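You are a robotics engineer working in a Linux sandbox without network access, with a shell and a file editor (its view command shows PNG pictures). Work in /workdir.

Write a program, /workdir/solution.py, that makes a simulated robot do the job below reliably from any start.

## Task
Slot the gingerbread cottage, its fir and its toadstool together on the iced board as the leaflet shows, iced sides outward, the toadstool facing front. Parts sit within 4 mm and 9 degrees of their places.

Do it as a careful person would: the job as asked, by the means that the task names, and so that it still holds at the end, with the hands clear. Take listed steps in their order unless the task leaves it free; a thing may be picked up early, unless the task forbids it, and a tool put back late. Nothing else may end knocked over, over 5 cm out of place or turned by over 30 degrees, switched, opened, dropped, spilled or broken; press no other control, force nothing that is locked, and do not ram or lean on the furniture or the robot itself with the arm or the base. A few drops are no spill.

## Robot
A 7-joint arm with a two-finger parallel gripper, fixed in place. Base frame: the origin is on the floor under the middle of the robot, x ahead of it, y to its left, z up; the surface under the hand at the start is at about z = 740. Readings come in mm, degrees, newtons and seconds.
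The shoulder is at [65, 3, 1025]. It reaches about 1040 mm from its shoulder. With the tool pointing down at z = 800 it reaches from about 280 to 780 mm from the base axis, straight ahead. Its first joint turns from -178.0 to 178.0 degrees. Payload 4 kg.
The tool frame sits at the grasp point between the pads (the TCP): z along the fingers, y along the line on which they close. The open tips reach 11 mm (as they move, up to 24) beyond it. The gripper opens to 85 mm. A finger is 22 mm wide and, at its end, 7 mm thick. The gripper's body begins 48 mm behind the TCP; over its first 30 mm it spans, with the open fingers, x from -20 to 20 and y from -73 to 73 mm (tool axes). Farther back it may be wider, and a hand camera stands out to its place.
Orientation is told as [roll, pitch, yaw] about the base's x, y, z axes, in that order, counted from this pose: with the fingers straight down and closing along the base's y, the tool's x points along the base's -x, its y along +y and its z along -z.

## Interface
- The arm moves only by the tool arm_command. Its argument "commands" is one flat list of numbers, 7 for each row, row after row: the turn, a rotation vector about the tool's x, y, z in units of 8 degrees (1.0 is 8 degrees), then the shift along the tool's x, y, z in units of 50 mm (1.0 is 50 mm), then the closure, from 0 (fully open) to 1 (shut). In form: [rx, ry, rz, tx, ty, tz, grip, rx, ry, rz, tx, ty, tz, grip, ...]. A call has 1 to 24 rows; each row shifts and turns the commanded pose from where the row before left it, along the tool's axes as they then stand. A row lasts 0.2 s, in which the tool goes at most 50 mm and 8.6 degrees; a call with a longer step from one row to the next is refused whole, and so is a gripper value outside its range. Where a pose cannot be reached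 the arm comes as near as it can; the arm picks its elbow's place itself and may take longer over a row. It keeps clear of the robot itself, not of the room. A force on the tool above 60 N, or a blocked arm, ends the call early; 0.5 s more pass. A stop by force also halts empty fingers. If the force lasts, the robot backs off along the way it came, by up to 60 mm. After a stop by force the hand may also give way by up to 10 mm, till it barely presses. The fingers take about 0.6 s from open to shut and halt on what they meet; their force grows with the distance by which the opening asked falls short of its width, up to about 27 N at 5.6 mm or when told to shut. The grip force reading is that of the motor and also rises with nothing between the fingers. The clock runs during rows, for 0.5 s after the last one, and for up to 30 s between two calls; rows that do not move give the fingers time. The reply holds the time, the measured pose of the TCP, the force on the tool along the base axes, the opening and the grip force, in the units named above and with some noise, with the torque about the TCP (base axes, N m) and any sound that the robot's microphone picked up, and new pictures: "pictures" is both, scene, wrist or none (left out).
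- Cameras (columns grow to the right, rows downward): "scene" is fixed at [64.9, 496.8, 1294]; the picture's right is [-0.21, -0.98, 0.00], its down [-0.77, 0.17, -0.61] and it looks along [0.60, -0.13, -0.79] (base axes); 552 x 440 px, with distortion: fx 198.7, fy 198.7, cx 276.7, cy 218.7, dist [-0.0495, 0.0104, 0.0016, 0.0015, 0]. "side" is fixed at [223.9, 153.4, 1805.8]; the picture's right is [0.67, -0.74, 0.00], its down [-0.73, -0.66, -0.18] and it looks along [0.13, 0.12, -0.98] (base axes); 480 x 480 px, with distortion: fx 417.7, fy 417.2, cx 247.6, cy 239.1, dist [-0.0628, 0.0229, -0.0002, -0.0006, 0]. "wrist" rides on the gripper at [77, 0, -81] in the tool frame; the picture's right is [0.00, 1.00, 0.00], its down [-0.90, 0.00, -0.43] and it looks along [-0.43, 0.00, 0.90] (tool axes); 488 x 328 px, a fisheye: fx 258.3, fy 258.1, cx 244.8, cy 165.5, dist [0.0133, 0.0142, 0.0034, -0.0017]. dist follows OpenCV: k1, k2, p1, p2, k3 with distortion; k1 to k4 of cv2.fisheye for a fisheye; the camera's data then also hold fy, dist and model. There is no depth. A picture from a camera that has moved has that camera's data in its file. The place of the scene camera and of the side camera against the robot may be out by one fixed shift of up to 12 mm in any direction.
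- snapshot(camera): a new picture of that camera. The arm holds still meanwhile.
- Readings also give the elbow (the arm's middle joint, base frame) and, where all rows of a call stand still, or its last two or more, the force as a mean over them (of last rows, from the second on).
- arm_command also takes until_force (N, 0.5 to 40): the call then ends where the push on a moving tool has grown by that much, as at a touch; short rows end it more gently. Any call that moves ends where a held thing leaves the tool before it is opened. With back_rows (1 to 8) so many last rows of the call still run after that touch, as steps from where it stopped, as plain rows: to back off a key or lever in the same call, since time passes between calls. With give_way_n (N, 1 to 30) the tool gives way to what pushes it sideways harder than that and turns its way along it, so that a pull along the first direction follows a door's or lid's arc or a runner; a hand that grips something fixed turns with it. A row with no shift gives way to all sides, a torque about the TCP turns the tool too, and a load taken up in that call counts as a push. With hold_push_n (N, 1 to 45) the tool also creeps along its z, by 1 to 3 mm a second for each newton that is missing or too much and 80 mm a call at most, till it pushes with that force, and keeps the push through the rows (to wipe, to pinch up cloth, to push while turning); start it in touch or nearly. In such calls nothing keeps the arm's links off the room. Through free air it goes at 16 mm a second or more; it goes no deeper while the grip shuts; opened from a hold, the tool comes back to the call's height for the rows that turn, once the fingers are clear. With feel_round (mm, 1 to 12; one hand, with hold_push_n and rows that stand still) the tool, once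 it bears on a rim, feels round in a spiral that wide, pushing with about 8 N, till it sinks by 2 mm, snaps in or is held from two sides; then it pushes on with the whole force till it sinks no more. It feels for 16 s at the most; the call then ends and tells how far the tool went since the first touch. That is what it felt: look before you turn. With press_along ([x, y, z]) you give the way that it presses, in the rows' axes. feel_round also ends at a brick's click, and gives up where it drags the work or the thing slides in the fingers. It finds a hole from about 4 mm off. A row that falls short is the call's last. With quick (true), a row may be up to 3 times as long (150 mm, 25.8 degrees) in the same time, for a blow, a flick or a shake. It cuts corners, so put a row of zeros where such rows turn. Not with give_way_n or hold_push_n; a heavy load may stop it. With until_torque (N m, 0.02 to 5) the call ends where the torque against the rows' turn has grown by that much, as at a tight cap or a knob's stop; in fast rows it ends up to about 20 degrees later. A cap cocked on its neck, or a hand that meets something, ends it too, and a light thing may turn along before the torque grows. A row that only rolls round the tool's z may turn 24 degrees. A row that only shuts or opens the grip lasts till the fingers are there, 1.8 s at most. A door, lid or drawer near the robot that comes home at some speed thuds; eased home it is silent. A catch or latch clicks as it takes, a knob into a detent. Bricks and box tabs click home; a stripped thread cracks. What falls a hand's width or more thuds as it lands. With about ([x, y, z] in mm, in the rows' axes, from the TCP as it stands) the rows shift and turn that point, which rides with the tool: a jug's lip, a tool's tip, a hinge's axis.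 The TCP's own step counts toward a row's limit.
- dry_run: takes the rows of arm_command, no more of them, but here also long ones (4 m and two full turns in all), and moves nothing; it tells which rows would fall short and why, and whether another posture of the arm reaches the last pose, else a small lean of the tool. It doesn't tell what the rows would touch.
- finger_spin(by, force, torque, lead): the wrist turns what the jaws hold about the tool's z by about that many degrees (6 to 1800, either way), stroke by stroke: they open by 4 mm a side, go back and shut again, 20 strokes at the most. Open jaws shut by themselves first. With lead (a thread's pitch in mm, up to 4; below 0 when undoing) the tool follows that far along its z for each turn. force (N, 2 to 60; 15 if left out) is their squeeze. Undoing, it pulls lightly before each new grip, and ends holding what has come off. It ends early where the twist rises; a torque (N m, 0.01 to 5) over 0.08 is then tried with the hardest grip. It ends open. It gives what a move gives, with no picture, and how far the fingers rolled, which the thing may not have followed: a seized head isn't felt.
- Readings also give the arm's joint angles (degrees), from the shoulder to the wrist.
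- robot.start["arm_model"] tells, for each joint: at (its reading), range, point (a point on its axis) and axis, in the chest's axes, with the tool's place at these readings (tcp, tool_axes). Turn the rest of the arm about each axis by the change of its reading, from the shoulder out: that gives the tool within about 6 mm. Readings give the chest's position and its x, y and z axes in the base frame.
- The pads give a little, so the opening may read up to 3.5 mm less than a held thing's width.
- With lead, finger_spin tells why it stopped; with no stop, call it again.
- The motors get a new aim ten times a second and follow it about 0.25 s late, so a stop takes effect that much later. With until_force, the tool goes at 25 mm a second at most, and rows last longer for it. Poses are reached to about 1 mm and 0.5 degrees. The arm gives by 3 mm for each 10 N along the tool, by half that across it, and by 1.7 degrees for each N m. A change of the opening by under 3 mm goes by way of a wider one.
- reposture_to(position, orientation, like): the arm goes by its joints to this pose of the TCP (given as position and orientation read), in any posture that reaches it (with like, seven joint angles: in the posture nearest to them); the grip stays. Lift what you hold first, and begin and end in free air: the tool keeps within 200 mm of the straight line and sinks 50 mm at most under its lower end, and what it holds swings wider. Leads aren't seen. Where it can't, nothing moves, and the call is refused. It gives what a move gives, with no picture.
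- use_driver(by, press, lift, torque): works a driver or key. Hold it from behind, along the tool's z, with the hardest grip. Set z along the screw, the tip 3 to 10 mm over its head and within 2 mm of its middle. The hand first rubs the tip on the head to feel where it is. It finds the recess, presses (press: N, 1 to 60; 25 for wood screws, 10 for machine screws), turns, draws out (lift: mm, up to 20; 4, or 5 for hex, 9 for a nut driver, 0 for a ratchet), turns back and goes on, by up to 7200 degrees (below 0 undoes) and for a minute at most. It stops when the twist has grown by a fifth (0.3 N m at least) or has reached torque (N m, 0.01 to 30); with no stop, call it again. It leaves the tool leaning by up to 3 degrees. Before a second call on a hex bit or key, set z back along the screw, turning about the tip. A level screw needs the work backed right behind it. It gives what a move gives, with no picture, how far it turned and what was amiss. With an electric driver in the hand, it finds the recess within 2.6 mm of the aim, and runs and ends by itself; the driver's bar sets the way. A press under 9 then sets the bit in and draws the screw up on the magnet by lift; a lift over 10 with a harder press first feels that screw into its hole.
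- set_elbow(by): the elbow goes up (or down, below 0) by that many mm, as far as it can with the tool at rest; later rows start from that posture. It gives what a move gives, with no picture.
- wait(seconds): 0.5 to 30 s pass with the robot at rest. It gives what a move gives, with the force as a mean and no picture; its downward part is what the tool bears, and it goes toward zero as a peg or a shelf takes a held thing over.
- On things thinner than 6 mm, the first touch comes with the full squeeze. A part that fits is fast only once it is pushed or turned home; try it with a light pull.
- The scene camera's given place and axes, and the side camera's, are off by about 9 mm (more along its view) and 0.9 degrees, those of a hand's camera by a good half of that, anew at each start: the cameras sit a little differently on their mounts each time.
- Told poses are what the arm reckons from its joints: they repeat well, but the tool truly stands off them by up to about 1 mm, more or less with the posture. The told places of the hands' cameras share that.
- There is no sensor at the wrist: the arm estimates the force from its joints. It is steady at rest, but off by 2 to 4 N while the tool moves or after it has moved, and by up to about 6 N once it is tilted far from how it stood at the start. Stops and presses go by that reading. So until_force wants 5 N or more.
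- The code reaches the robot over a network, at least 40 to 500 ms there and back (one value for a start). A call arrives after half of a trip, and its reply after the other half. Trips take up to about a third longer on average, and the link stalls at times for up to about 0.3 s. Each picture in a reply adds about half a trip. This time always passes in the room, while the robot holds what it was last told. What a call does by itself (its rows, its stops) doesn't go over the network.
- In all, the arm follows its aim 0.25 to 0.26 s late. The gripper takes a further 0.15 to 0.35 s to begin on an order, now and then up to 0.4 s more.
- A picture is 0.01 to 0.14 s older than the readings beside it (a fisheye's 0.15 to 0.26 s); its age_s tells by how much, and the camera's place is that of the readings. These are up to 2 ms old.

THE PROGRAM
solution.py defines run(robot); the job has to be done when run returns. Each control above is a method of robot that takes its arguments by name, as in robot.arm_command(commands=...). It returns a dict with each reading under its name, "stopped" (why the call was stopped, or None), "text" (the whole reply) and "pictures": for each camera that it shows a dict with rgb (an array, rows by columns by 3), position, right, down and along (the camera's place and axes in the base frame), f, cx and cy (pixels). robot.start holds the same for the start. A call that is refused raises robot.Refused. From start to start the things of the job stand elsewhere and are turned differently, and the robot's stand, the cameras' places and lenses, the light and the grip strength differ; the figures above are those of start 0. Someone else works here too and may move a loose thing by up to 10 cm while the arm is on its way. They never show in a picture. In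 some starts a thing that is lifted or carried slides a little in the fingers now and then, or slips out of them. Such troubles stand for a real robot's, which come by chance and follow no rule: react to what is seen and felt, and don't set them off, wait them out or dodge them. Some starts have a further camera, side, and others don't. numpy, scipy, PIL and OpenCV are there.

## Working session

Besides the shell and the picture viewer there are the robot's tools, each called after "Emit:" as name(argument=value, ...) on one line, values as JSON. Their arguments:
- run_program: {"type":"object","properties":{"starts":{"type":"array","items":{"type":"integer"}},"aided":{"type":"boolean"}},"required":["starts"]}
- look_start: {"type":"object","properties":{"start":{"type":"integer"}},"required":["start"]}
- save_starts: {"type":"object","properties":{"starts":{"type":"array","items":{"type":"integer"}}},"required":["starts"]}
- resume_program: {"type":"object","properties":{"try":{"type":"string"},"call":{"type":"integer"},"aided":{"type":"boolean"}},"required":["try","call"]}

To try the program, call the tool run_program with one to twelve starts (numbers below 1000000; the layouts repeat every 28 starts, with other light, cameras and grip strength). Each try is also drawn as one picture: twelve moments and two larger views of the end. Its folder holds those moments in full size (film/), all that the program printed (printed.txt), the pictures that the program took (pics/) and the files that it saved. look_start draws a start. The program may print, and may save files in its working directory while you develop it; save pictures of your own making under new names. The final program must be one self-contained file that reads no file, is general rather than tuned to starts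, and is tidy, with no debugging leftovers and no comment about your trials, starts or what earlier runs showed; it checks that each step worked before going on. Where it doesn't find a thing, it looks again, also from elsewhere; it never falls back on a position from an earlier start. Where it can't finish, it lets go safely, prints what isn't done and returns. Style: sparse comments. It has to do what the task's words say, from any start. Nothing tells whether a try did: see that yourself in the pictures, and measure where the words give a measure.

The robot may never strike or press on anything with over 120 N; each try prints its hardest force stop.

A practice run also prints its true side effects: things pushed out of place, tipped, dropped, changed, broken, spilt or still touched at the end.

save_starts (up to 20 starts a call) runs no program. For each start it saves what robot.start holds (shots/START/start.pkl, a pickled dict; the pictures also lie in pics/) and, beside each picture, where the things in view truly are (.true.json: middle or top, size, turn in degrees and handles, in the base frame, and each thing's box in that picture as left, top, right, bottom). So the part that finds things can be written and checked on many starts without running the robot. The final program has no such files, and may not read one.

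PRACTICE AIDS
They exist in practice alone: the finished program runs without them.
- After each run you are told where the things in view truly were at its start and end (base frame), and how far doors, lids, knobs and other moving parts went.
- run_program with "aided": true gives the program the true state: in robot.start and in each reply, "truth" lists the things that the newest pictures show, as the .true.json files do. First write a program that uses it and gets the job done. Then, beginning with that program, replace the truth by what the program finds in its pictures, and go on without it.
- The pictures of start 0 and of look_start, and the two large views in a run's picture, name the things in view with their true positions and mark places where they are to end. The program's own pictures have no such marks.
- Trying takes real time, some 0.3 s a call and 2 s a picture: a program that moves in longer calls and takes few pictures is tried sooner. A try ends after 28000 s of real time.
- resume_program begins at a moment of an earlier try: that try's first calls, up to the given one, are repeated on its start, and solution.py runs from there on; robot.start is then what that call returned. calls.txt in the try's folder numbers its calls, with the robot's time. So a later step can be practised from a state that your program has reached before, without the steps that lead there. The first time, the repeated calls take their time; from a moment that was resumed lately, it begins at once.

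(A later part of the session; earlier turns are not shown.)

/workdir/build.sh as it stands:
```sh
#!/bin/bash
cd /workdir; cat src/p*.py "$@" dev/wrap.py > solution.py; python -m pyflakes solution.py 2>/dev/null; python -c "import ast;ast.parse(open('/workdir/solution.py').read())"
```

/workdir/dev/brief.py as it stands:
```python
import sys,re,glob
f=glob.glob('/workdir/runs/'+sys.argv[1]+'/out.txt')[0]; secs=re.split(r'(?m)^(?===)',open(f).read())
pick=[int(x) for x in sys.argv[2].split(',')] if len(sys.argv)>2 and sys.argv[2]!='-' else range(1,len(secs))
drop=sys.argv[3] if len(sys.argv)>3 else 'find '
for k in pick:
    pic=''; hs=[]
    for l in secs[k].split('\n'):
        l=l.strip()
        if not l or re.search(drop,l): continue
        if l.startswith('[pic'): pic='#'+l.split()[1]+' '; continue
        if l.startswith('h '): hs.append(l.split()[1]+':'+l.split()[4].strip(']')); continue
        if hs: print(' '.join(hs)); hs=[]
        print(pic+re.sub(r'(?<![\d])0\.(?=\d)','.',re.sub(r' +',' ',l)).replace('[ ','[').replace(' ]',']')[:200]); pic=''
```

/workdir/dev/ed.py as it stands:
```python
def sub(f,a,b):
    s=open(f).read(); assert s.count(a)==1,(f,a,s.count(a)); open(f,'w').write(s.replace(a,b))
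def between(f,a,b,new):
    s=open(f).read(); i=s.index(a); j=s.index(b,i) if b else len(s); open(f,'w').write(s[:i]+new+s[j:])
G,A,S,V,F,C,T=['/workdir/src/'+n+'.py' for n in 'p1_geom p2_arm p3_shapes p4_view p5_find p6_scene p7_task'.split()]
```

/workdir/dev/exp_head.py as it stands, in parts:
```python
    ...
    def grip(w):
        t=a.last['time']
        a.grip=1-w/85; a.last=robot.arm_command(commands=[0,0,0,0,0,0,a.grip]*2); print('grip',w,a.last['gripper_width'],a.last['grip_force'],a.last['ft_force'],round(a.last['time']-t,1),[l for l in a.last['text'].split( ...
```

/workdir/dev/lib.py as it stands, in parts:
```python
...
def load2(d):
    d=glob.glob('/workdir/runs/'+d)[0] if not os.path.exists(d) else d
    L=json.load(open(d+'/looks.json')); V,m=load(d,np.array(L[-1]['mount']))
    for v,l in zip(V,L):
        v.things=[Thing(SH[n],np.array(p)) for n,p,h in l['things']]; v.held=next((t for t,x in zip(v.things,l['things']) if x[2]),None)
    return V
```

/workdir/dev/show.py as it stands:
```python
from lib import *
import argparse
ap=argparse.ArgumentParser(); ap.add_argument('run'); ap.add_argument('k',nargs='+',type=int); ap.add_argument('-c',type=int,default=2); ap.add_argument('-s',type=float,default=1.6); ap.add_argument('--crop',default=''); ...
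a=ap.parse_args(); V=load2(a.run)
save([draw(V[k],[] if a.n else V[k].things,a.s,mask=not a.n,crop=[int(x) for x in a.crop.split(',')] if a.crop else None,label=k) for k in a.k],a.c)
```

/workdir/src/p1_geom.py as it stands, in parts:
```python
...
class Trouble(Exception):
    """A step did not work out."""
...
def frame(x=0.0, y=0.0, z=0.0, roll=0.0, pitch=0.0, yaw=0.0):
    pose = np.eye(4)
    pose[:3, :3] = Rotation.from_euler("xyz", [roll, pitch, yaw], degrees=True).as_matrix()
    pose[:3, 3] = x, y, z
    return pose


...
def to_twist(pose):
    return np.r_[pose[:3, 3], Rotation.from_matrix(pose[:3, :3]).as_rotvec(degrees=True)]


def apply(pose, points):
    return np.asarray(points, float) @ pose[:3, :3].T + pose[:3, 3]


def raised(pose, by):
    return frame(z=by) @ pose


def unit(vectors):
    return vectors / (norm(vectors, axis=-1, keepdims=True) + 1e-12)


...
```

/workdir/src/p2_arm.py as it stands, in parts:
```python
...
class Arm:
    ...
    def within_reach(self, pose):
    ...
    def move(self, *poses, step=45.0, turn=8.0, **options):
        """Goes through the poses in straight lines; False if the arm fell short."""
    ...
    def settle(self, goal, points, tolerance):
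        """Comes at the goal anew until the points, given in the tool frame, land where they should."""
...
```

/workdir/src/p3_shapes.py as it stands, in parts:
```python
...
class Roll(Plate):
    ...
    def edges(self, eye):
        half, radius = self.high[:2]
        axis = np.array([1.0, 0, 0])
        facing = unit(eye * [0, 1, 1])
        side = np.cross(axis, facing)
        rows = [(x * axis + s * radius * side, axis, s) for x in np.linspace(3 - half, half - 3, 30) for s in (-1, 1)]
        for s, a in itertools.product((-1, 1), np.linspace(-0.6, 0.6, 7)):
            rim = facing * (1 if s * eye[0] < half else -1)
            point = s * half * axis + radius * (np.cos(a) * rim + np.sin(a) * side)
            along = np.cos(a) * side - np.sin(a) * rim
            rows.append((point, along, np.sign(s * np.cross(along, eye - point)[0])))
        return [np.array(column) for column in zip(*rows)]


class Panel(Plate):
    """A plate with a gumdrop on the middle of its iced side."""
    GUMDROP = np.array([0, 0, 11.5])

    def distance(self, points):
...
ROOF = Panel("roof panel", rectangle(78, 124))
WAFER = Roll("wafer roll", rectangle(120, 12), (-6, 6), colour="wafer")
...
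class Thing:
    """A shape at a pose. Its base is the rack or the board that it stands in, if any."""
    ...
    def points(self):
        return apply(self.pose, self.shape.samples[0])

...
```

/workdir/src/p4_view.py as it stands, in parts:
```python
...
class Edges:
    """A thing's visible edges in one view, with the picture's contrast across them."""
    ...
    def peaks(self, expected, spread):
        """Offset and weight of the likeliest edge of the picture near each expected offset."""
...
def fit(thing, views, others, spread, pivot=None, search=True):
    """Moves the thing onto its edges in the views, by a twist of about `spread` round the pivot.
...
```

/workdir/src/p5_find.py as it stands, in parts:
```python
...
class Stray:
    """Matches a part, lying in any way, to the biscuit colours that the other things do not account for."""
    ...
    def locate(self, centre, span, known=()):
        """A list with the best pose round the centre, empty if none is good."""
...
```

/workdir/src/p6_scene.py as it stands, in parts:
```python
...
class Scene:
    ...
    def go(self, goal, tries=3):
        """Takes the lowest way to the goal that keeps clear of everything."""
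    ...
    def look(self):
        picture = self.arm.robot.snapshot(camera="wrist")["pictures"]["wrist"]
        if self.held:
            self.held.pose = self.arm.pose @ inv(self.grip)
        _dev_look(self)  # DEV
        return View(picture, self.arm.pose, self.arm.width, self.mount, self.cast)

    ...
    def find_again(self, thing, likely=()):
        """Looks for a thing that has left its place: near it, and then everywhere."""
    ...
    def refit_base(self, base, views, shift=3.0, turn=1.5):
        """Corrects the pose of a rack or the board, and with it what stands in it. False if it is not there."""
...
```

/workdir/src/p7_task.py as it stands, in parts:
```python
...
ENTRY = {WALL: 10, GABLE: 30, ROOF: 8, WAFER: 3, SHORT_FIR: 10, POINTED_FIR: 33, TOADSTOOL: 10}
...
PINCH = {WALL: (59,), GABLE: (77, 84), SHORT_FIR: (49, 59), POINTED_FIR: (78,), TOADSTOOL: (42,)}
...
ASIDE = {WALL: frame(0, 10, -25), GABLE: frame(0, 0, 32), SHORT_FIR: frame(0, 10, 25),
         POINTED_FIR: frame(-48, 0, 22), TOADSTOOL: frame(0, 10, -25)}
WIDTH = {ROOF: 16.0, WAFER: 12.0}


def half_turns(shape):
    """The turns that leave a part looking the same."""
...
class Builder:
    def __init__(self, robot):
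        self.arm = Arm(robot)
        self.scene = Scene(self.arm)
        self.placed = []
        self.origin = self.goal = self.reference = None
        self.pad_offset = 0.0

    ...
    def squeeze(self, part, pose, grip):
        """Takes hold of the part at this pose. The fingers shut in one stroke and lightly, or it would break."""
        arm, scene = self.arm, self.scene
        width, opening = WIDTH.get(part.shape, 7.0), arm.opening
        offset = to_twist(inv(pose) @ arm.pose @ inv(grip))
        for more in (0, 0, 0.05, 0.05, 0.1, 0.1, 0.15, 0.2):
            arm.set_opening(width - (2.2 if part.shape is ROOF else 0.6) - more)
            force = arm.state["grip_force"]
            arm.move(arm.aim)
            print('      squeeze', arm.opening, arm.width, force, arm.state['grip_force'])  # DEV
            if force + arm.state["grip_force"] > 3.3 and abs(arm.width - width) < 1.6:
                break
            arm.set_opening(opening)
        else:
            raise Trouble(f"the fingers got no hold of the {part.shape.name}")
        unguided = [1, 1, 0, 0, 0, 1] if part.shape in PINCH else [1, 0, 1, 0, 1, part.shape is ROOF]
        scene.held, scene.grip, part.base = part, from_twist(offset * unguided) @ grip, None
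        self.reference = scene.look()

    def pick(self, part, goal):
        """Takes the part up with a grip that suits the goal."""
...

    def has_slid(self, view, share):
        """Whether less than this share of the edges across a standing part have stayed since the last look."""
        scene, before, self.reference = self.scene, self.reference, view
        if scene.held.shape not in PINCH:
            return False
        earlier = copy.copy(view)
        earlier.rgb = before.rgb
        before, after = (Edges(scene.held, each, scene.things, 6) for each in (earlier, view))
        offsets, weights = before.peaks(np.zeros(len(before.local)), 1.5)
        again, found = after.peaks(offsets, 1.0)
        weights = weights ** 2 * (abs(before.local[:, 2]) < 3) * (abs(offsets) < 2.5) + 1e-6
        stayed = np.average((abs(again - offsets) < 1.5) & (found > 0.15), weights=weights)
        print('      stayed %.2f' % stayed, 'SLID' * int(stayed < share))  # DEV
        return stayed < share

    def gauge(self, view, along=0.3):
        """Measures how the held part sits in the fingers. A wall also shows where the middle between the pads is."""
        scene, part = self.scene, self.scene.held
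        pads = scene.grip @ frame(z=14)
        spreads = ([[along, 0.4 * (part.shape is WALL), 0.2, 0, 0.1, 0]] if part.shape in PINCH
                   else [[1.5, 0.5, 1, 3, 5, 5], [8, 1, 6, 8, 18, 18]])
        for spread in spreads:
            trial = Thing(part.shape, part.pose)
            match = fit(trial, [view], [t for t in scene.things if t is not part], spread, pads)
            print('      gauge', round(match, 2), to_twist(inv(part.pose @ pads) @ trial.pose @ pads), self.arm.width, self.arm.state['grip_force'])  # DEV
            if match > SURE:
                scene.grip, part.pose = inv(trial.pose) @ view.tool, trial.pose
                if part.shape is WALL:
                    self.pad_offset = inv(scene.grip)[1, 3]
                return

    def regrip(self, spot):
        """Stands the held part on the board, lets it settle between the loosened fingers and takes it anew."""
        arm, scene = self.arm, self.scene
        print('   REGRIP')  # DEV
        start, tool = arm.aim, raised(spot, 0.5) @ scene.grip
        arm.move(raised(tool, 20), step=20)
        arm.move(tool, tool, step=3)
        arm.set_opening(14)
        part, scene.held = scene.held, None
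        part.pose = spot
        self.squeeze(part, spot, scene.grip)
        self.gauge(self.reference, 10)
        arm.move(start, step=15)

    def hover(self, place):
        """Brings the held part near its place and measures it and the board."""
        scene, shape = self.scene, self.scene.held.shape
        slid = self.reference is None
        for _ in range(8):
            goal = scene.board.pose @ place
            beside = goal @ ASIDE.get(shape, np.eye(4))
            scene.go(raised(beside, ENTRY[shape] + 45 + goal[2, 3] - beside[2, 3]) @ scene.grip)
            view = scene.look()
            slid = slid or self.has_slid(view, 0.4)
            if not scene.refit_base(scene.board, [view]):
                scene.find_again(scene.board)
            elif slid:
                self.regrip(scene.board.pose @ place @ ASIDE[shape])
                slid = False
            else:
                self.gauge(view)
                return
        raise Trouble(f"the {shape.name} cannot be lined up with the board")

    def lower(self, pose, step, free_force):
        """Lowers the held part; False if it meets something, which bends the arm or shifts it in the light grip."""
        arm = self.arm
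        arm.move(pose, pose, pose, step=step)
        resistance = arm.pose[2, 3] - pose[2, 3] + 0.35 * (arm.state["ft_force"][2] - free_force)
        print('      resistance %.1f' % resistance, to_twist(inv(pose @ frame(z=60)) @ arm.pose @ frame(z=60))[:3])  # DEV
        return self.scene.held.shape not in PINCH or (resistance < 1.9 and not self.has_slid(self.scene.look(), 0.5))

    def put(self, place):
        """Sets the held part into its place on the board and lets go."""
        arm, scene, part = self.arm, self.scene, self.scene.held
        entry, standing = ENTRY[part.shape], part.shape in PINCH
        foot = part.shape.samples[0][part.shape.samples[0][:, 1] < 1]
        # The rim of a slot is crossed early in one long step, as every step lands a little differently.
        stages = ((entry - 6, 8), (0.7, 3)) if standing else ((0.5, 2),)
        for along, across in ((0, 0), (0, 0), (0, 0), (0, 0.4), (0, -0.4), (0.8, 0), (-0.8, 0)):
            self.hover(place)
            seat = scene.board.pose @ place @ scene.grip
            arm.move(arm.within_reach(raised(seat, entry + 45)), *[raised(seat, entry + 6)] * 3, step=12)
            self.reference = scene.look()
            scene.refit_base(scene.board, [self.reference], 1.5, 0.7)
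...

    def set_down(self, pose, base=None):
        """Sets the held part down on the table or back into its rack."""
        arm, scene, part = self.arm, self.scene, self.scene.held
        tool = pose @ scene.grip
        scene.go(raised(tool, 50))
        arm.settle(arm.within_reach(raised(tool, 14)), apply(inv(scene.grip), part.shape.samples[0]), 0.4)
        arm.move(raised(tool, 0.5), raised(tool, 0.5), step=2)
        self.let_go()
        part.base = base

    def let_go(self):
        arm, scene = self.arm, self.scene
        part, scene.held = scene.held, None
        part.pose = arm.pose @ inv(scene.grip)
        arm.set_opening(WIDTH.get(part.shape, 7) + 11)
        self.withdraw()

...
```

```bash
cd /workdir && PYTHONPATH=dev python - <<'E'
from ed import *
sub(T,"self.origin = self.goal = self.reference = None\n","self.origin = self.goal = None\n        self.references = []\n")
sub(T,"        self.reference = scene.look()\n\n    def pick","        self.references = [scene.look()]\n\n    def pick")
between(T,"    def has_slid","    def gauge",'''    def has_slid(self, view, share):
        """Whether less than this share of the edges across a standing part lie as they did in the earlier looks."""
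        part, things, stayed = self.scene.held, self.scene.things, [0.0]
        if part.shape not in PINCH:
            return False
        now = Edges(part, view, things, 6)
        for reference in self.references:
            earlier = copy.copy(view)
            earlier.rgb = reference.rgb
            offsets, weights = Edges(part, earlier, things, 6).peaks(np.zeros(len(now.local)), 1.5)
            again, found = now.peaks(offsets, 1.0)
            weights = weights ** 2 * (abs(now.local[:, 2]) < 3) * (abs(offsets) < 2.5)
            stayed.append(weights @ ((abs(again - offsets) < 1.5) & (found > 0.15)) / (weights.sum() + 1e-6))
        self.references.append(view)
        print('      stayed', np.array(stayed[1:]), 'SLID' * int(max(stayed) < share))  # DEV
        return max(stayed) < share

''')
sub(T,"self.gauge(self.reference, 10)","self.gauge(self.references[0], 10)")
between(T,"    def hover","    def set_down",'''    def hover(self, place):
        """Brings the held part near its place and measures it and the board. Returns the view."""
        scene, shape = self.scene, self.scene.held.shape
        for _ in range(8):
            goal = scene.board.pose @ place
            beside = goal @ ASIDE.get(shape, np.eye(4))
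            scene.go(raised(beside, ENTRY[shape] + 45 + goal[2, 3] - beside[2, 3]) @ scene.grip)
            view = scene.look()
            if not scene.refit_base(scene.board, [view]):
                scene.find_again(scene.board)
            elif self.has_slid(view, 0.4):
                self.regrip(scene.board.pose @ place @ ASIDE[shape])
            else:
                self.gauge(view)
                return view
        raise Trouble(f"the {shape.name} cannot be lined up with the board")

    def slot_in(self, seat, entry):
        """Eases a standing part down; False if it meets something, which bends the arm or shifts it in the light grip."""
        arm = self.arm
        free_force = arm.state["ft_force"][2]
        for height, step, limit in ((entry - 2.5, 1.3, 1.2), (entry - 6, 1.8, 1.9), (0.7, 3, 1.9)):
            pose = raised(seat, height)
            arm.move(pose, pose, pose, step=step)
            resistance = arm.pose[2, 3] - pose[2, 3] + 0.35 * (arm.state["ft_force"][2] - free_force)
            print('      resistance %.1f' % resistance, to_twist(inv(pose @ frame(z=60)) @ arm.pose @ frame(z=60))[:3])  # DEV
            if resistance > limit or (height < entry - 4 and self.has_slid(self.scene.look(), 0.5)):
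                return False
        return True

    def put(self, place):
        """Sets the held part into its place on the board and lets go."""
        arm, scene, part = self.arm, self.scene, self.scene.held
        entry, standing = ENTRY[part.shape], part.shape in PINCH
        foot = part.shape.samples[0][part.shape.samples[0][:, 1] < 1]
        for along, across in ((0, 0), (0, 0), (0, 0.4), (0, -0.4), (0.8, 0), (-0.8, 0), (0, 0.8), (0, -0.8)):
            view = self.hover(place)
            seat = scene.board.pose @ place @ scene.grip
            arm.move(arm.within_reach(raised(seat, entry + 45)), *[raised(seat, entry + 6)] * 3, step=12)
            self.references = [scene.look()]
            scene.refit_base(scene.board, [view, *self.references], 1.5, 0.7)
            nudge = frame(along, 0, across) if standing else frame(x=-0.8 * (part.shape is ROOF))
            inward = frame(*unit((arm.shoulder - seat[:3, 3])[:2]) * SWING)
            seat = inward @ scene.board.pose @ place @ nudge @ scene.grip
            arm.settle(raised(seat, entry + 1.3), apply(inv(scene.grip), foot), 0.18 if standing else 0.5)
            if self.slot_in(seat, entry) if standing else arm.move(*[raised(seat, 0.5)] * 3, step=2):
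                self.let_go()
                part.pose, part.base = scene.board.pose @ place, scene.board
                return
            print('   BLOCKED')  # DEV
            self.references = []
            arm.move(raised(seat, entry + 6), arm.within_reach(raised(seat, entry + 45)), step=12)
        raise Trouble(f"the {part.shape.name} does not go into its place")

''')
sub(T,"WIDTH = {ROOF: 16.0, WAFER: 12.0}\n","WIDTH = {ROOF: 16.0, WAFER: 12.0}\n# How far the hand strays from the robot on its way down.\nSWING = 0.4\n")
E
grep -n "reference\b" src/p7_task.py; ./build.sh; python dev/brief.py 026_start59 8
```

```text
134:        for reference in self.references:
136:            earlier.rgb = reference.rgb
== wafer roll call 274
#84 plan 1.8 pick [10. 511. 767. 45. -4. -4.] put [45. 487. 884. -15. -0. 0.]
#85 refit wafer roll 1 .93 [1.64 .04 -.35 0. .97 -.05]
refit wafer roll 3 .78 [-.25 -.07 -.01 -0. .13 -.18]
settle 1 [.25 -.43 -.58]
squeeze 11.4 12.5 4.0 3.4
#87 base board .96 [.19 .02 .12 .03 -.01 -.01]
gauge .61 [-.32 -.1 -.03 .41 .01 -1.42] 12.5 3.4
gauge .66 [-.3 -.2 -.18 1.39 .01 -.99] 12.5 3.4
#88 base board .96 [.32 -.06 -.06 -0. .01 .01]
settle 2 [.9 .08 -1.1]
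resistance 1.0 [.95 -.11 -.89]
#90 base board .96 [-.28 -.11 -.01 -.01 -.02 .01]
refit wafer roll 2 .89 [-2.44 -0. -.08 -0. -.03 .26]
RESULT wafer roll [2.44 .27] [-2.44 -0. -.08 -0. -.03 .26]
```

```bash
cd /workdir/dev && export OMP_NUM_THREADS=1 && python show.py 026_start59 83 84 85 86 87 88 89 90 -c 4 -s 2 --crop 144,20,344,320
```

```text
(no output)
```

View /tmp/m.png

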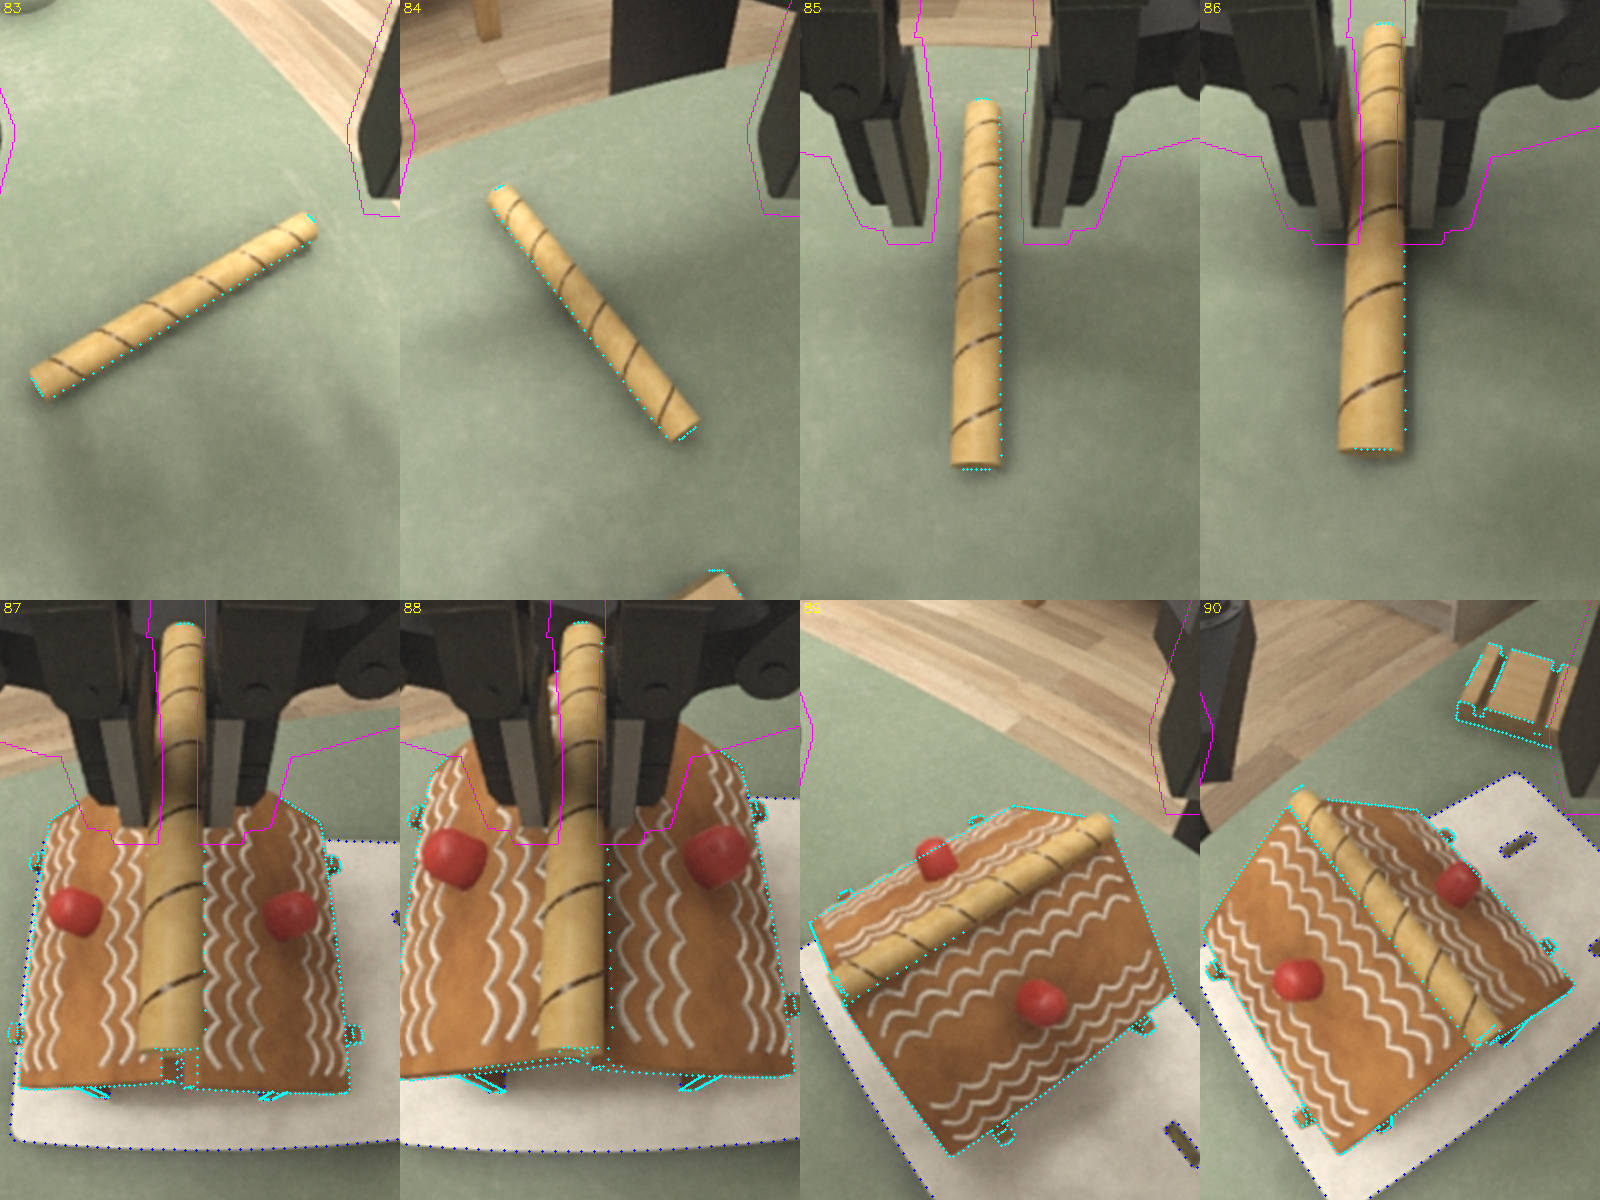

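```bash
cd /workdir && export OMP_NUM_THREADS=1 && cat > dev/t_wafer2.py <<'E'
from lib import *
import re,io,contextlib
for d in sorted(glob.glob('../runs/026*'))+['../runs/022_start79','../runs/022_start69','../runs/020_start19']:
    t=open(d+'/out.txt').read(); V=load2(d)
    s=[s for s in re.split(r'(?m)^(?===)',t) if s.startswith('== wafer')][-1]
    k=[int(x) for x in re.findall(r'pic (\d+)',s)][-8:]
    W=lambda v:next(t for t in v.things if t.shape is WAFER); O=lambda v:[t for t in v.things if t.shape is not WAFER]
    w=W(V[k[2]]); f=io.StringIO()
    with contextlib.redirect_stdout(f): P=Stray(WAFER,[V[k[0]],V[k[1]]],O(V[k[0]])).locate(w.middle,30,[w.pose])
    best=max((tuple(map(float,l.split()[-2:])) for l in f.getvalue().split('\n') if l),key=sum)
    a=Thing(WAFER,P[0]); m1=fit(a,[V[k[2]]],O(V[k[2]]),.25*np.array([5,5,3,0,4,4])); d1=to_twist(inv(P[0])@a.pose)[:3]
    m2=fit(a,[V[i] for i in k[:3]],O(V[k[2]]),.4*np.array([5,5,3,0,4,4]))
    out=[]
    for i in k[3:6]:
        v=V[i]; grip=inv(a.pose)@V[k[3]].tool; p0=v.tool@inv(grip); b=Thing(WAFER,p0); m=fit(b,[v],O(v),[5,.5,1,3,5,5],grip@frame(z=14)); out.append('%.2f %s'%(m,to_twist(inv(v.held.pose)@b.pose)[:3]))
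    v=V[k[-1]]; b=Thing(WAFER,W(v).pose); m=fit(b,[V[k[-2]],v],O(v),[20,.5,.5,0,.4,.4])
    print(d[8:],best,'%.2f'%m1,d1,'%.2f'%m2,a.middle,'|',*out,'| %.2f'%m,to_twist(inv(W(v).pose)@b.pose)[:3])
E
cd dev; python t_wafer2.py; cd ..; PYTHONPATH=dev python - <<'E'
from ed import *
sub(S,"for x in np.linspace(3 - half, half - 3, 30)","for x in np.linspace(3 - half, half - 3, 24)")
sub(S,"np.linspace(-0.6, 0.6, 7)","np.linspace(-0.7, 0.7, 10)")
sub(S,"        return [np.array(column) for column in zip(*rows)]\n","""        return [np.array(column) for column in zip(*rows)]

    def distance(self, points):
        return np.maximum(abs(points[..., 0]) - self.high[0], norm(points[..., 1:], axis=-1) - self.high[1])

    flat_distance = distance
""")
E
cd dev; echo; python t_wafer2.py
```

```text
026_start59 (0.84, 0.99) 0.93 [ 1.64  0.15 -0.28] 0.81 [563.83  86.63 746.81] | 0.92 [ 0.35  0.3  -0.24] 0.71 [ 0.37  0.52 -0.25] 0.88 [ 0.09  0.8  -0.41] | 0.87 [-2.54  0.18 -0.08]
026_start68 (1.0, 0.99) 1.00 [-0.04 -0.47  0.01] 1.00 [783.83 275.94 745.76] | 1.00 [-0.   -1.03  2.8 ] 0.91 [-0.08 -1.4   2.82] 0.91 [-0.3  -0.29  0.69] | 0.91 [-0.92 -0.46 -0.22]
026_start77 (0.99, 1.0) 0.95 [-1.36 -0.24 -0.19] 0.94 [469.84 304.19 746.26] | 1.00 [ 1.65  0.42 -0.22] 0.80 [-0.29  0.83 -0.11] 0.96 [ 0.01  0.08 -0.24] | 0.83 [-0.38 -0.06 -0.07]
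026_start78 (1.0, 0.99) 0.97 [ 0.25 -0.36 -0.04] 0.97 [491.44 464.43 746.45] | 1.00 [ 3.95 -0.03 -0.06] 0.81 [ 3.83 -0.12 -0.52] 0.94 [ 0.03 -0.21 -0.16] | 0.94 [ 0.29  0.25 -0.01]
026_start84 (0.87, 1.0) 0.95 [-1.52 -0.04 -0.31] 0.81 [558.74  80.35 744.92] | 0.90 [ 0.62 -0.25 -0.45] 0.73 [-0.87 -0.85 -0.23] 0.93 [ 0.05 -0.42 -0.44] | 0.89 [-0.02 -0.32 -0.05]
026_start86 (0.87, 0.99) 0.99 [ 0.15 -0.46  0.01] 0.88 [468.75 106.92 747.35] | 0.81 [ 2.44 -0.15 -0.07] 0.77 [ 2.57 -0.56 -0.17] 0.96 [ 0.11 -0.5  -0.38] | 0.85 [ 0.01 -0.48  0.09]
026_start87 (0.92, 0.98) 0.90 [ 0.75  0.53 -0.18] 0.91 [579.72  31.05 746.48] | 1.00 [ 0.51  0.17 -1.89] 0.88 [-0.7   0.75 -1.77] 0.96 [ 0.15 -0.   -1.89] | 0.88 [-0.31 -0.39 -0.07]
026_start89 (0.92, 0.99) 0.00 [0.92 0.14 0.34] 0.77 [534.6   75.92 746.7 ] | 0.00 [-1.03 -2.36  0.6 ] 0.00 [-1.02 -2.28  0.47] 0.00 [ 0.24 -2.06  0.51] | 0.85 [ 1.24 -0.36 -0.26]
022_start79 (0.99, 0.98) 0.00 [-0.31  0.26 -0.31] 0.98 [733.32 295.58 747.89] | 0.00 [-413.14 -153.4  -164.32] 0.00 [-415.47 -153.55 -157.86] 0.00 [-415.47 -153.55 -157.86] | 0.89 [-0.72 -0.18 -0.36]
022_start69 (1.0, 0.91) 0.00 [-0.08  0.11  0.17] 0.94 [528.33 387.62 751.52] | 0.00 [ 219.84   14.98 -160.1 ] 0.00 [ 222.02   16.92 -155.88] 0.00 [ 222.02   16.92 -155.88] | 0.80 [ 0.38 -0.24  0.06]
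020_start19 (0.99, 0.93) 0.93 [-0.73 -0.04 -0.11] 0.93 [523.02   6.91 755.88] | 0.00 [ 351.04 -125.47 -154.87] 0.00 [ 350.83 -130.63 -150.61] 0.00 [ 350.83 -130.63 -150.61] | 0.89 [ 0.07  0.04 -0.11]

026_start59 (0.88, 1.0) 0.94 [ 1.59  0.05 -0.32] 0.85 [564.05  86.74 747.01] | 0.96 [0.22 0.41 0.39] 0.86 [0.29 0.48 0.18] 0.93 [-0.    0.78  0.08] | 0.79 [-2.59  0.35  0.09]
026_start68 (1.0, 0.99) 1.00 [ 0.08  0.09 -0.18] 1.00 [783.84 275.9  745.87] | 0.96 [ 0.37 -0.92  2.85] 0.90 [ 0.18 -0.57  2.85] 0.94 [-0.28 -0.16  0.63] | 0.88 [-0.89 -0.36 -0.11]
026_start77 (0.97, 1.0) 0.97 [ 1.33  0.05 -0.11] 0.92 [469.91 304.24 746.53] | 0.78 [1.56 0.28 0.25] 0.66 [-0.32  0.84  0.11] 0.80 [-0.05 -0.05  0.17] | 0.70 [-0.34  0.01 -0.12]
026_start78 (1.0, 1.0) 0.98 [-0.23  0.29  0.05] 0.98 [491.31 464.55 746.78] | 0.90 [ 3.53 -0.26 -0.06] 0.81 [ 3.68 -0.57 -0.17] 0.89 [-0.13 -0.57  0.24] | 0.84 [ 0.27  0.03 -0.02]
026_start84 (0.87, 1.0) 0.93 [-1.6   0.39 -0.36] 0.85 [559.16  80.97 745.62] | 0.98 [ 0.45 -0.09  0.42] 0.88 [-0.95 -0.11  0.2 ] 0.95 [-0.04 -0.22  0.3 ] | 0.86 [-0.09 -0.28 -0.01]
026_start86 (0.88, 0.97) 0.96 [ 1.44  0.4  -0.24] 0.89 [468.63 107.05 747.13] | 0.84 [ 2.51 -0.07 -0.29] 0.79 [ 2.59 -0.2  -0.16] 0.95 [ 0.16 -0.45 -0.57] | 0.82 [ 0.03 -0.42  0.15]
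026_start87 (0.91, 1.0) 1.00 [ 0.84 -0.09 -0.15] 0.97 [579.85  31.04 746.66] | 0.93 [ 0.45 -0.01 -1.47] 0.66 [-0.71  0.55 -1.56] 0.91 [ 0.14  0.03 -1.55] | 0.87 [-0.43 -0.31  0.06]
026_start89 (0.85, 1.0) 0.96 [ 1.36 -0.11 -0.19] 0.80 [533.89  76.47 746.2 ] | 0.98 [-1.34 -0.44 -0.21] 0.81 [-1.39 -0.53 -0.4 ] 0.84 [-0.22 -0.24 -0.58] | 0.82 [ 1.26 -0.62 -0.24]
022_start79 (0.96, 0.99) 1.00 [0.55 0.45 0.48] 0.91 [734.78 296.13 745.72] | 0.00 [-413.84 -154.8  -166.48] 0.00 [-416.21 -154.94 -160.02] 0.00 [-416.21 -154.94 -160.02] | 0.83 [-0.68 -0.18 -0.46]
022_start69 (0.9, 0.99) 0.96 [-0.5  -0.38  0.17] 0.93 [527.57 389.65 746.67] | 0.00 [ 217.91   16.01 -164.94] 0.00 [ 220.17   18.02 -160.73] 0.00 [ 220.17   18.02 -160.73] | 0.88 [ 0.26 -0.19  0.32]
020_start19 (0.93, 0.93) 0.93 [-0.73 -0.08 -0.01] 0.86 [523.05   6.78 756.45] | 0.00 [ 351.16 -125.53 -154.3 ] 0.00 [ 350.93 -130.68 -150.03] 0.00 [ 350.93 -130.68 -150.03] | 0.87 [ 0.1  -0.15 -0.14]
```

```bash
cd /workdir && PYTHONPATH=dev python - <<'E'
from ed import *
sub(T,"[[1.5, 0.5, 1, 3, 5, 5], [8,","[[4, 0.5, 1.5, 3, 5, 5], [8,")
E
./build.sh
```

```text
(no output)
```

Emit:
run_program(starts=[59,68,77,89,90,91,92,93])

```text
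start 59: the program ran to its end; ended at 676 s after 432 calls; force stops 0; side effects: none; picture: runs/029_start59/film.png
truly, at the start (base frame, mm): iced cottage board middle [384.0, 381.0, 748.0], turned 120.0 degrees; gingerbread wall middle [130.0, 458.0, 785.0], turned -26.0 degrees; gingerbread gable middle [174.0, 548.0, 799.0], turned -26.0 degrees; gingerbread roof panel middle [504.0, 166.0, 751.0], turned -22.0 degrees; gingerbread wall middle [152.0, 503.0, 785.0], turned -26.0 degrees; gingerbread gable middle [196.0, 593.0, 799.0], turned -26.0 degrees; gingerbread roof panel middle [625.0, 292.0, 751.0], turned -23.0 degrees; wafer roll middle [452.0, 290.0, 762.0], turned -133.0 degrees; toadstool biscuit middle [709.0, 190.0, 779.0], turned -39.0 degrees; short fir biscuit middle [740.0, 229.0, 787.0], turned -39.0 degrees; pointed fir biscuit middle [772.0, 268.0, 795.0], turned -39.0 degrees; long biscuit rack middle [163.0, 526.0, 750.0], turned -26.0 degrees
truly, at the end (base frame, mm): iced cottage board middle [384.0, 381.0, 748.0], turned 120.0 degrees; gingerbread wall middle [426.0, 308.0, 781.0], turned 30.0 degrees; gingerbread gable middle [371.0, 323.0, 805.0], turned -60.0 degrees; gingerbread roof panel middle [387.0, 375.0, 838.0], turned 120.0 degrees; gingerbread wall middle [386.0, 376.0, 781.0], turned -150.0 degrees; gingerbread gable middle [440.0, 362.0, 805.0], turned 120.0 degrees; gingerbread roof panel middle [426.0, 310.0, 838.0], turned -60.0 degrees; wafer roll middle [408.0, 343.0, 863.0], turned -150.0 degrees; toadstool biscuit middle [385.0, 480.0, 775.0], turned 120.0 degrees; short fir biscuit middle [310.0, 437.0, 783.0], turned 120.0 degrees; pointed fir biscuit middle [310.0, 437.0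, 801.0], turned 30.0 degrees; cottage leaflet middle [534.0, 617.0, 873.0], turned -50.0 degrees; long biscuit rack middle [163.0, 526.0, 750.0], turned -26.0 degrees

start 68: the program ran to its end; ended at 837 s after 444 calls; force stops 0; side effects: none; picture: runs/029_start68/film.png
truly, at the start (base frame, mm): iced cottage board middle [409.0, 425.0, 748.0], turned 60.0 degrees; gingerbread wall middle [213.0, 600.0, 785.0], turned -15.0 degrees; gingerbread gable middle [239.0, 696.0, 799.0], turned -15.0 degrees; gingerbread roof panel middle [521.0, 249.0, 751.0], turned -41.0 degrees; gingerbread wall middle [226.0, 648.0, 785.0], turned -15.0 degrees; gingerbread gable middle [252.0, 745.0, 799.0], turned -15.0 degrees; gingerbread roof panel middle [609.0, 361.0, 751.0], turned -45.0 degrees; wafer roll middle [784.0, 276.0, 746.0], turned 172.0 degrees; toadstool biscuit middle [669.0, 140.0, 779.0], turned -35.0 degrees; short fir biscuit middle [698.0, 181.0, 787.0], turned -35.0 degrees; pointed fir biscuit middle [726.0, 222.0, 795.0], turned -35.0 degrees; upper fountain column middle [790.0, -66.0, 779.0], turned -45.0 degrees; short biscuit rack middle [683.0, 161.0, 750.0], turned -35.0 degrees; lower fountain column middle [839.0, -136.0, 787.0], turned -45.0 degrees; fountain auger middle [914.0, -197.0, 827.0], turned -45.0 degrees
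truly, at the end (base frame, mm): iced cottage board middle [409.0, 425.0, 748.0], turned 60.0 degrees; gingerbread wall middle [367.0, 351.0, 781.0], turned -30.0 degrees; gingerbread gable middle [421.0, 365.0, 805.0], turned 61.0 degrees; gingerbread roof panel middle [404.0, 419.0, 838.0], turned 60.0 degrees; gingerbread wall middle [406.0, 421.0, 781.0], turned 150.0 degrees; gingerbread gable middle [352.0, 406.0, 806.0], turned -120.0 degrees; gingerbread roof panel middle [367.0, 353.0, 838.0], turned 60.0 degrees; wafer roll middle [385.0, 386.0, 863.0], turned -30.0 degrees; toadstool biscuit middle [495.0, 474.0, 775.0], turned 60.0 degrees; short fir biscuit middle [422.0, 516.0, 783.0], turned 60.0 degrees; pointed fir biscuit middle [422.0, 516.0, 801.0], turned -30.0 degrees; cottage leaflet middle [601.0, 624.0, 873.0], turned -46.0 degrees; long biscuit rack middle [232.0, 672.0, 750.0], turned -15.0 degrees

start 77: the program ran to its end; ended at 767 s after 445 calls; force stops 0; side effects: none; picture: runs/029_start77/film.png
truly, at the start (base frame, mm): iced cottage board middle [300.0, 430.0, 748.0], turned 131.0 degrees; gingerbread wall middle [39.0, 539.0, 785.0], turned -48.0 degrees; gingerbread gable middle [113.0, 606.0, 799.0], turned -48.0 degrees; gingerbread roof panel middle [453.0, 166.0, 751.0], turned -48.0 degrees; gingerbread wall middle [76.0, 573.0, 785.0], turned -48.0 degrees; gingerbread gable middle [150.0, 640.0, 799.0], turned -48.0 degrees; gingerbread roof panel middle [714.0, 367.0, 751.0], turned -169.0 degrees; wafer roll middle [372.0, 494.0, 760.0], turned -127.0 degrees; toadstool biscuit middle [591.0, 86.0, 779.0], turned -40.0 degrees; short fir biscuit middle [622.0, 124.0, 787.0], turned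 -40.0 degrees; pointed fir biscuit middle [654.0, 163.0, 795.0], turned -40.0 degrees; long biscuit rack middle [94.0, 589.0, 750.0], turned -48.0 degrees; cottage leaflet middle [513.0, 598.0, 873.0], turned -45.0 degrees
truly, at the end (base frame, mm): iced cottage board middle [300.0, 430.0, 748.0], turned 131.0 degrees; gingerbread wall middle [303.0, 426.0, 781.0], turned -139.0 degrees; gingerbread gable middle [300.0, 370.0, 805.0], turned -48.0 degrees; gingerbread roof panel middle [304.0, 424.0, 838.0], turned 132.0 degrees; gingerbread wall middle [356.0, 366.0, 781.0], turned 41.0 degrees; gingerbread gable middle [359.0, 423.0, 805.0], turned 131.0 degrees; gingerbread roof panel middle [355.0, 368.0, 838.0], turned 132.0 degrees; wafer roll middle [329.0, 396.0, 863.0], turned 42.0 degrees; toadstool biscuit middle [281.0, 527.0, 775.0], turned 131.0 degrees; short fir biscuit middle [217.0, 471.0, 783.0], turned 131.0 degrees; pointed fir biscuit middle [217.0, 471.0, 801.0], turned 42.0 degrees; long biscuit rack middle [94.0, 589.0, 750.0], turned -48.0 degrees; cottage leaflet middle [513.0, 598.0, 873.0], turned -45.0 degrees

start 89: the program ran to its end; ended at 661 s after 404 calls; force stops 0; side effects: none; picture: runs/029_start89/film.png
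truly, at the start (base frame, mm): iced cottage board middle [254.0, 455.0, 748.0], turned 40.0 degrees; gingerbread wall middle [96.0, 554.0, 785.0], turned -13.0 degrees; gingerbread gable middle [118.0, 651.0, 799.0], turned -13.0 degrees; gingerbread roof panel middle [311.0, 264.0, 751.0], turned -24.0 degrees; gingerbread wall middle [107.0, 602.0, 785.0], turned -13.0 degrees; gingerbread gable middle [129.0, 700.0, 799.0], turned -13.0 degrees; gingerbread roof panel middle [454.0, 342.0, 751.0], turned 37.0 degrees; wafer roll middle [535.0, 76.0, 746.0], turned -120.0 degrees; toadstool biscuit middle [525.0, 164.0, 779.0], turned -45.0 degrees; short fir biscuit middle [560.0, 199.0, 787.0], turned -45.0 degrees; pointed fir biscuit middle [595.0, 235.0, 795.0], turned -45.0 degrees; cottage leaflet middle [461.0, 606.0, 873.0], turned -44.0 degrees; long biscuit rack middle [112.0, 627.0, 750.0], turned -13.0 degrees
truly, at the end (base frame, mm): iced cottage board middle [254.0, 455.0, 748.0], turned 40.0 degrees; gingerbread wall middle [189.0, 400.0, 781.0], turned -50.0 degrees; gingerbread gable middle [246.0, 396.0, 805.0], turned 40.0 degrees; gingerbread roof panel middle [191.0, 401.0, 838.0], turned 41.0 degrees; gingerbread wall middle [250.0, 452.0, 781.0], turned 130.0 degrees; gingerbread gable middle [194.0, 456.0, 805.0], turned -140.0 degrees; gingerbread roof panel middle [249.0, 451.0, 838.0], turned 41.0 degrees; wafer roll middle [219.0, 428.0, 863.0], turned -49.0 degrees; toadstool biscuit middle [351.0, 471.0, 775.0], turned 40.0 degrees; short fir biscuit middle [297.0, 538.0, 783.0], turned 40.0 degrees; pointed fir biscuit middle [297.0, 538.0, 801.0], turned 131.0 degrees; long biscuit rack middle [112.0, 627.0, 750.0], turned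 -13.0 degrees; cottage leaflet middle [461.0, 606.0, 873.0], turned -44.0 degrees

start 90: the program ran to its end; ended at 732 s after 471 calls; force stops 0; side effects: none; picture: runs/029_start90/film.png
truly, at the start (base frame, mm): iced cottage board middle [503.0, 140.0, 748.0], turned 86.0 degrees; gingerbread wall middle [374.0, 484.0, 785.0], turned -89.0 degrees; gingerbread gable middle [474.0, 486.0, 799.0], turned -89.0 degrees; gingerbread roof panel middle [329.0, 36.0, 751.0], turned 15.0 degrees; gingerbread wall middle [424.0, 485.0, 785.0], turned -89.0 degrees; gingerbread gable middle [524.0, 487.0, 799.0], turned -89.0 degrees; gingerbread roof panel middle [622.0, -171.0, 751.0], turned 18.0 degrees; wafer roll middle [477.0, -85.0, 746.0], turned -167.0 degrees; toadstool biscuit middle [423.0, -169.0, 779.0], turned -101.0 degrees; short fir biscuit middle [473.0, -178.0, 787.0], turned -101.0 degrees; pointed fir biscuit middle [522.0, -187.0, 795.0], turned -101.0 degrees; short biscuit rack middle [448.0, -173.0, 750.0], turned -101.0 degrees; upper fountain column middle [362.0, -405.0, 779.0], turned -90.0 degrees; lower fountain column middle [347.0, -490.0, 787.0], turned -90.0 degrees; fountain basin middle [522.0, -515.0, 760.0], turned -90.0 degrees
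truly, at the end (base frame, mm): iced cottage board middle [503.0, 140.0, 748.0], turned 86.0 degrees; gingerbread wall middle [502.0, 135.0, 781.0], turned 176.0 degrees; gingerbread gable middle [540.0, 93.0, 805.0], turned 86.0 degrees; gingerbread roof panel middle [496.0, 57.0, 838.0], turned 87.0 degrees; gingerbread wall middle [497.0, 55.0, 781.0], turned -4.0 degrees; gingerbread gable middle [459.0, 98.0, 805.0], turned -94.0 degrees; gingerbread roof panel middle [502.0, 134.0, 839.0], turned 87.0 degrees; wafer roll middle [501.0, 95.0, 863.0], turned 177.0 degrees; toadstool biscuit middle [558.0, 222.0, 775.0], turned 86.0 degrees; short fir biscuit middle [473.0, 228.0, 783.0], turned -94.0 degrees; pointed fir biscuit middle [473.0, 227.0, 801.0], turned 176.0 degrees; cottage leaflet middle [736.0, 210.0, 873.0], turned -90.0 degrees; long biscuit rack middle [449.0, 485.0, 750.0], turned -89.0 degrees

start 91: the program ran to its end; ended at 658 s after 397 calls; force stops 0; side effects: none; picture: runs/029_start91/film.png
truly, at the start (base frame, mm): iced cottage board middle [592.0, 163.0, 748.0], turned 95.0 degrees; gingerbread wall middle [510.0, 428.0, 785.0], turned -74.0 degrees; gingerbread gable middle [606.0, 455.0, 799.0], turned -74.0 degrees; gingerbread roof panel middle [429.0, 142.0, 751.0], turned -4.0 degrees; gingerbread wall middle [558.0, 441.0, 785.0], turned -74.0 degrees; gingerbread gable middle [655.0, 468.0, 799.0], turned -74.0 degrees; gingerbread roof panel middle [602.0, -80.0, 751.0], turned -71.0 degrees; wafer roll middle [612.0, -220.0, 746.0], turned -81.0 degrees; toadstool biscuit middle [479.0, -212.0, 779.0], turned -78.0 degrees; short fir biscuit middle [528.0, -202.0, 787.0], turned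 -78.0 degrees; pointed fir biscuit middle [577.0, -191.0, 795.0], turned -78.0 degrees; upper fountain column middle [462.0, -455.0, 779.0], turned -90.0 degrees; short biscuit rack middle [503.0, -207.0, 750.0], turned -78.0 degrees; lower fountain column middle [447.0, -540.0, 787.0], turned -90.0 degrees; fountain auger middle [457.0, -635.0, 827.0], turned -90.0 degrees; fountain basin middle [622.0, -565.0, 760.0], turned -90.0 degrees
truly, at the end (base frame, mm): iced cottage board middle [592.0, 163.0, 748.0], turned 95.0 degrees; gingerbread wall middle [592.0, 158.0, 781.0], turned -176.0 degrees; gingerbread gable middle [636.0, 122.0, 805.0], turned 95.0 degrees; gingerbread roof panel middle [599.0, 80.0, 839.0], turned -85.0 degrees; gingerbread wall middle [598.0, 78.0, 781.0], turned 5.0 degrees; gingerbread gable middle [556.0, 115.0, 805.0], turned -86.0 degrees; gingerbread roof panel middle [593.0, 156.0, 838.0], turned 95.0 degrees; wafer roll middle [596.0, 118.0, 863.0], turned 5.0 degrees; toadstool biscuit middle [635.0, 252.0, 775.0], turned 94.0 degrees; short fir biscuit middle [550.0, 245.0, 783.0], turned 95.0 degrees; pointed fir biscuit middle [550.0, 245.0, 801.0], turned 4.0 degrees; cottage leaflet middle [817.0, 165.0, 873.0], turned -85.0 degrees; short biscuit rack middle [503.0, -207.0, 750.0], turned -78.0 degrees

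start 92: the program ran to its end; ended at 708 s after 428 calls; force stops 0; side effects: none; picture: runs/029_start92/film.png
truly, at the start (base frame, mm): iced cottage board middle [261.0, 377.0, 748.0], turned -44.0 degrees; gingerbread wall middle [33.0, 463.0, 785.0], turned -36.0 degrees; gingerbread gable middle [91.0, 544.0, 799.0], turned -36.0 degrees; gingerbread roof panel middle [364.0, 187.0, 751.0], turned -41.0 degrees; gingerbread wall middle [62.0, 504.0, 785.0], turned -36.0 degrees; gingerbread gable middle [120.0, 585.0, 799.0], turned -36.0 degrees; gingerbread roof panel middle [591.0, 346.0, 751.0], turned 129.0 degrees; wafer roll middle [528.0, 39.0, 746.0], turned 174.0 degrees; toadstool biscuit middle [592.0, 162.0, 779.0], turned -56.0 degrees; short fir biscuit middle [633.0, 190.0, 787.0], turned -56.0 degrees; pointed fir biscuit middle [675.0, 218.0, 795.0], turned -56.0 degrees; cottage leaflet middle [444.0, 635.0, 873.0], turned -46.0 degrees
truly, at the end (base frame, mm): iced cottage board middle [261.0, 377.0, 748.0], turned -44.0 degrees; gingerbread wall middle [199.0, 436.0, 781.0], turned -134.0 degrees; gingerbread gable middle [256.0, 436.0, 805.0], turned 136.0 degrees; gingerbread roof panel middle [256.0, 382.0, 838.0], turned -45.0 degrees; gingerbread wall middle [257.0, 380.0, 781.0], turned 46.0 degrees; gingerbread gable middle [200.0, 380.0, 805.0], turned -44.0 degrees; gingerbread roof panel middle [200.0, 434.0, 838.0], turned 135.0 degrees; wafer roll middle [229.0, 409.0, 863.0], turned -135.0 degrees; toadstool biscuit middle [287.0, 282.0, 775.0], turned -44.0 degrees; short fir biscuit middle [346.0, 343.0, 783.0], turned -44.0 degrees; pointed fir biscuit middle [346.0, 342.0, 801.0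], turned -134.0 degrees; long biscuit rack middle [77.0, 524.0, 750.0], turned -36.0 degrees; cottage leaflet middle [444.0, 635.0, 873.0], turned -46.0 degrees

start 93: the program ran to its end; ended at 904 s after 424 calls; force stops 0; side effects: none; picture: runs/029_start93/film.png
truly, at the start (base frame, mm): iced cottage board middle [242.0, 418.0, 748.0], turned -61.0 degrees; gingerbread wall middle [56.0, 604.0, 785.0], turned -45.0 degrees; gingerbread gable middle [127.0, 675.0, 799.0], turned -45.0 degrees; gingerbread roof panel middle [391.0, 215.0, 751.0], turned -77.0 degrees; gingerbread wall middle [92.0, 640.0, 785.0], turned -45.0 degrees; gingerbread gable middle [162.0, 710.0, 799.0], turned -45.0 degrees; gingerbread roof panel middle [542.0, 381.0, 751.0], turned -62.0 degrees; wafer roll middle [445.0, 67.0, 746.0], turned -178.0 degrees; toadstool biscuit middle [561.0, 149.0, 779.0], turned -59.0 degrees; short fir biscuit middle [604.0, 174.0, 787.0], turned -59.0 degrees; pointed fir biscuit middle [647.0, 200.0, 795.0], turned -59.0 degrees; cottage leaflet middle [408.0, 668.0, 873.0], turned -48.0 degrees
truly, at the end (base frame, mm): iced cottage board middle [242.0, 418.0, 748.0], turned -61.0 degrees; gingerbread wall middle [200.0, 491.0, 781.0], turned -151.0 degrees; gingerbread gable middle [185.0, 437.0, 805.0], turned -60.0 degrees; gingerbread roof panel middle [238.0, 423.0, 838.0], turned -60.0 degrees; gingerbread wall middle [240.0, 422.0, 781.0], turned 29.0 degrees; gingerbread gable middle [254.0, 476.0, 805.0], turned 119.0 degrees; gingerbread roof panel middle [201.0, 490.0, 838.0], turned 120.0 degrees; wafer roll middle [222.0, 458.0, 863.0], turned -150.0 degrees; toadstool biscuit middle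 [240.0, 319.0, 775.0], turned -61.0 degrees; short fir biscuit middle [314.0, 361.0, 783.0], turned 119.0 degrees; pointed fir biscuit middle [314.0, 360.0, 801.0], turned -151.0 degrees; long biscuit rack middle [109.0, 657.0, 750.0], turned -45.0 degrees; cottage leaflet middle [408.0, 668.0, 873.0], turned -48.0 degrees
```

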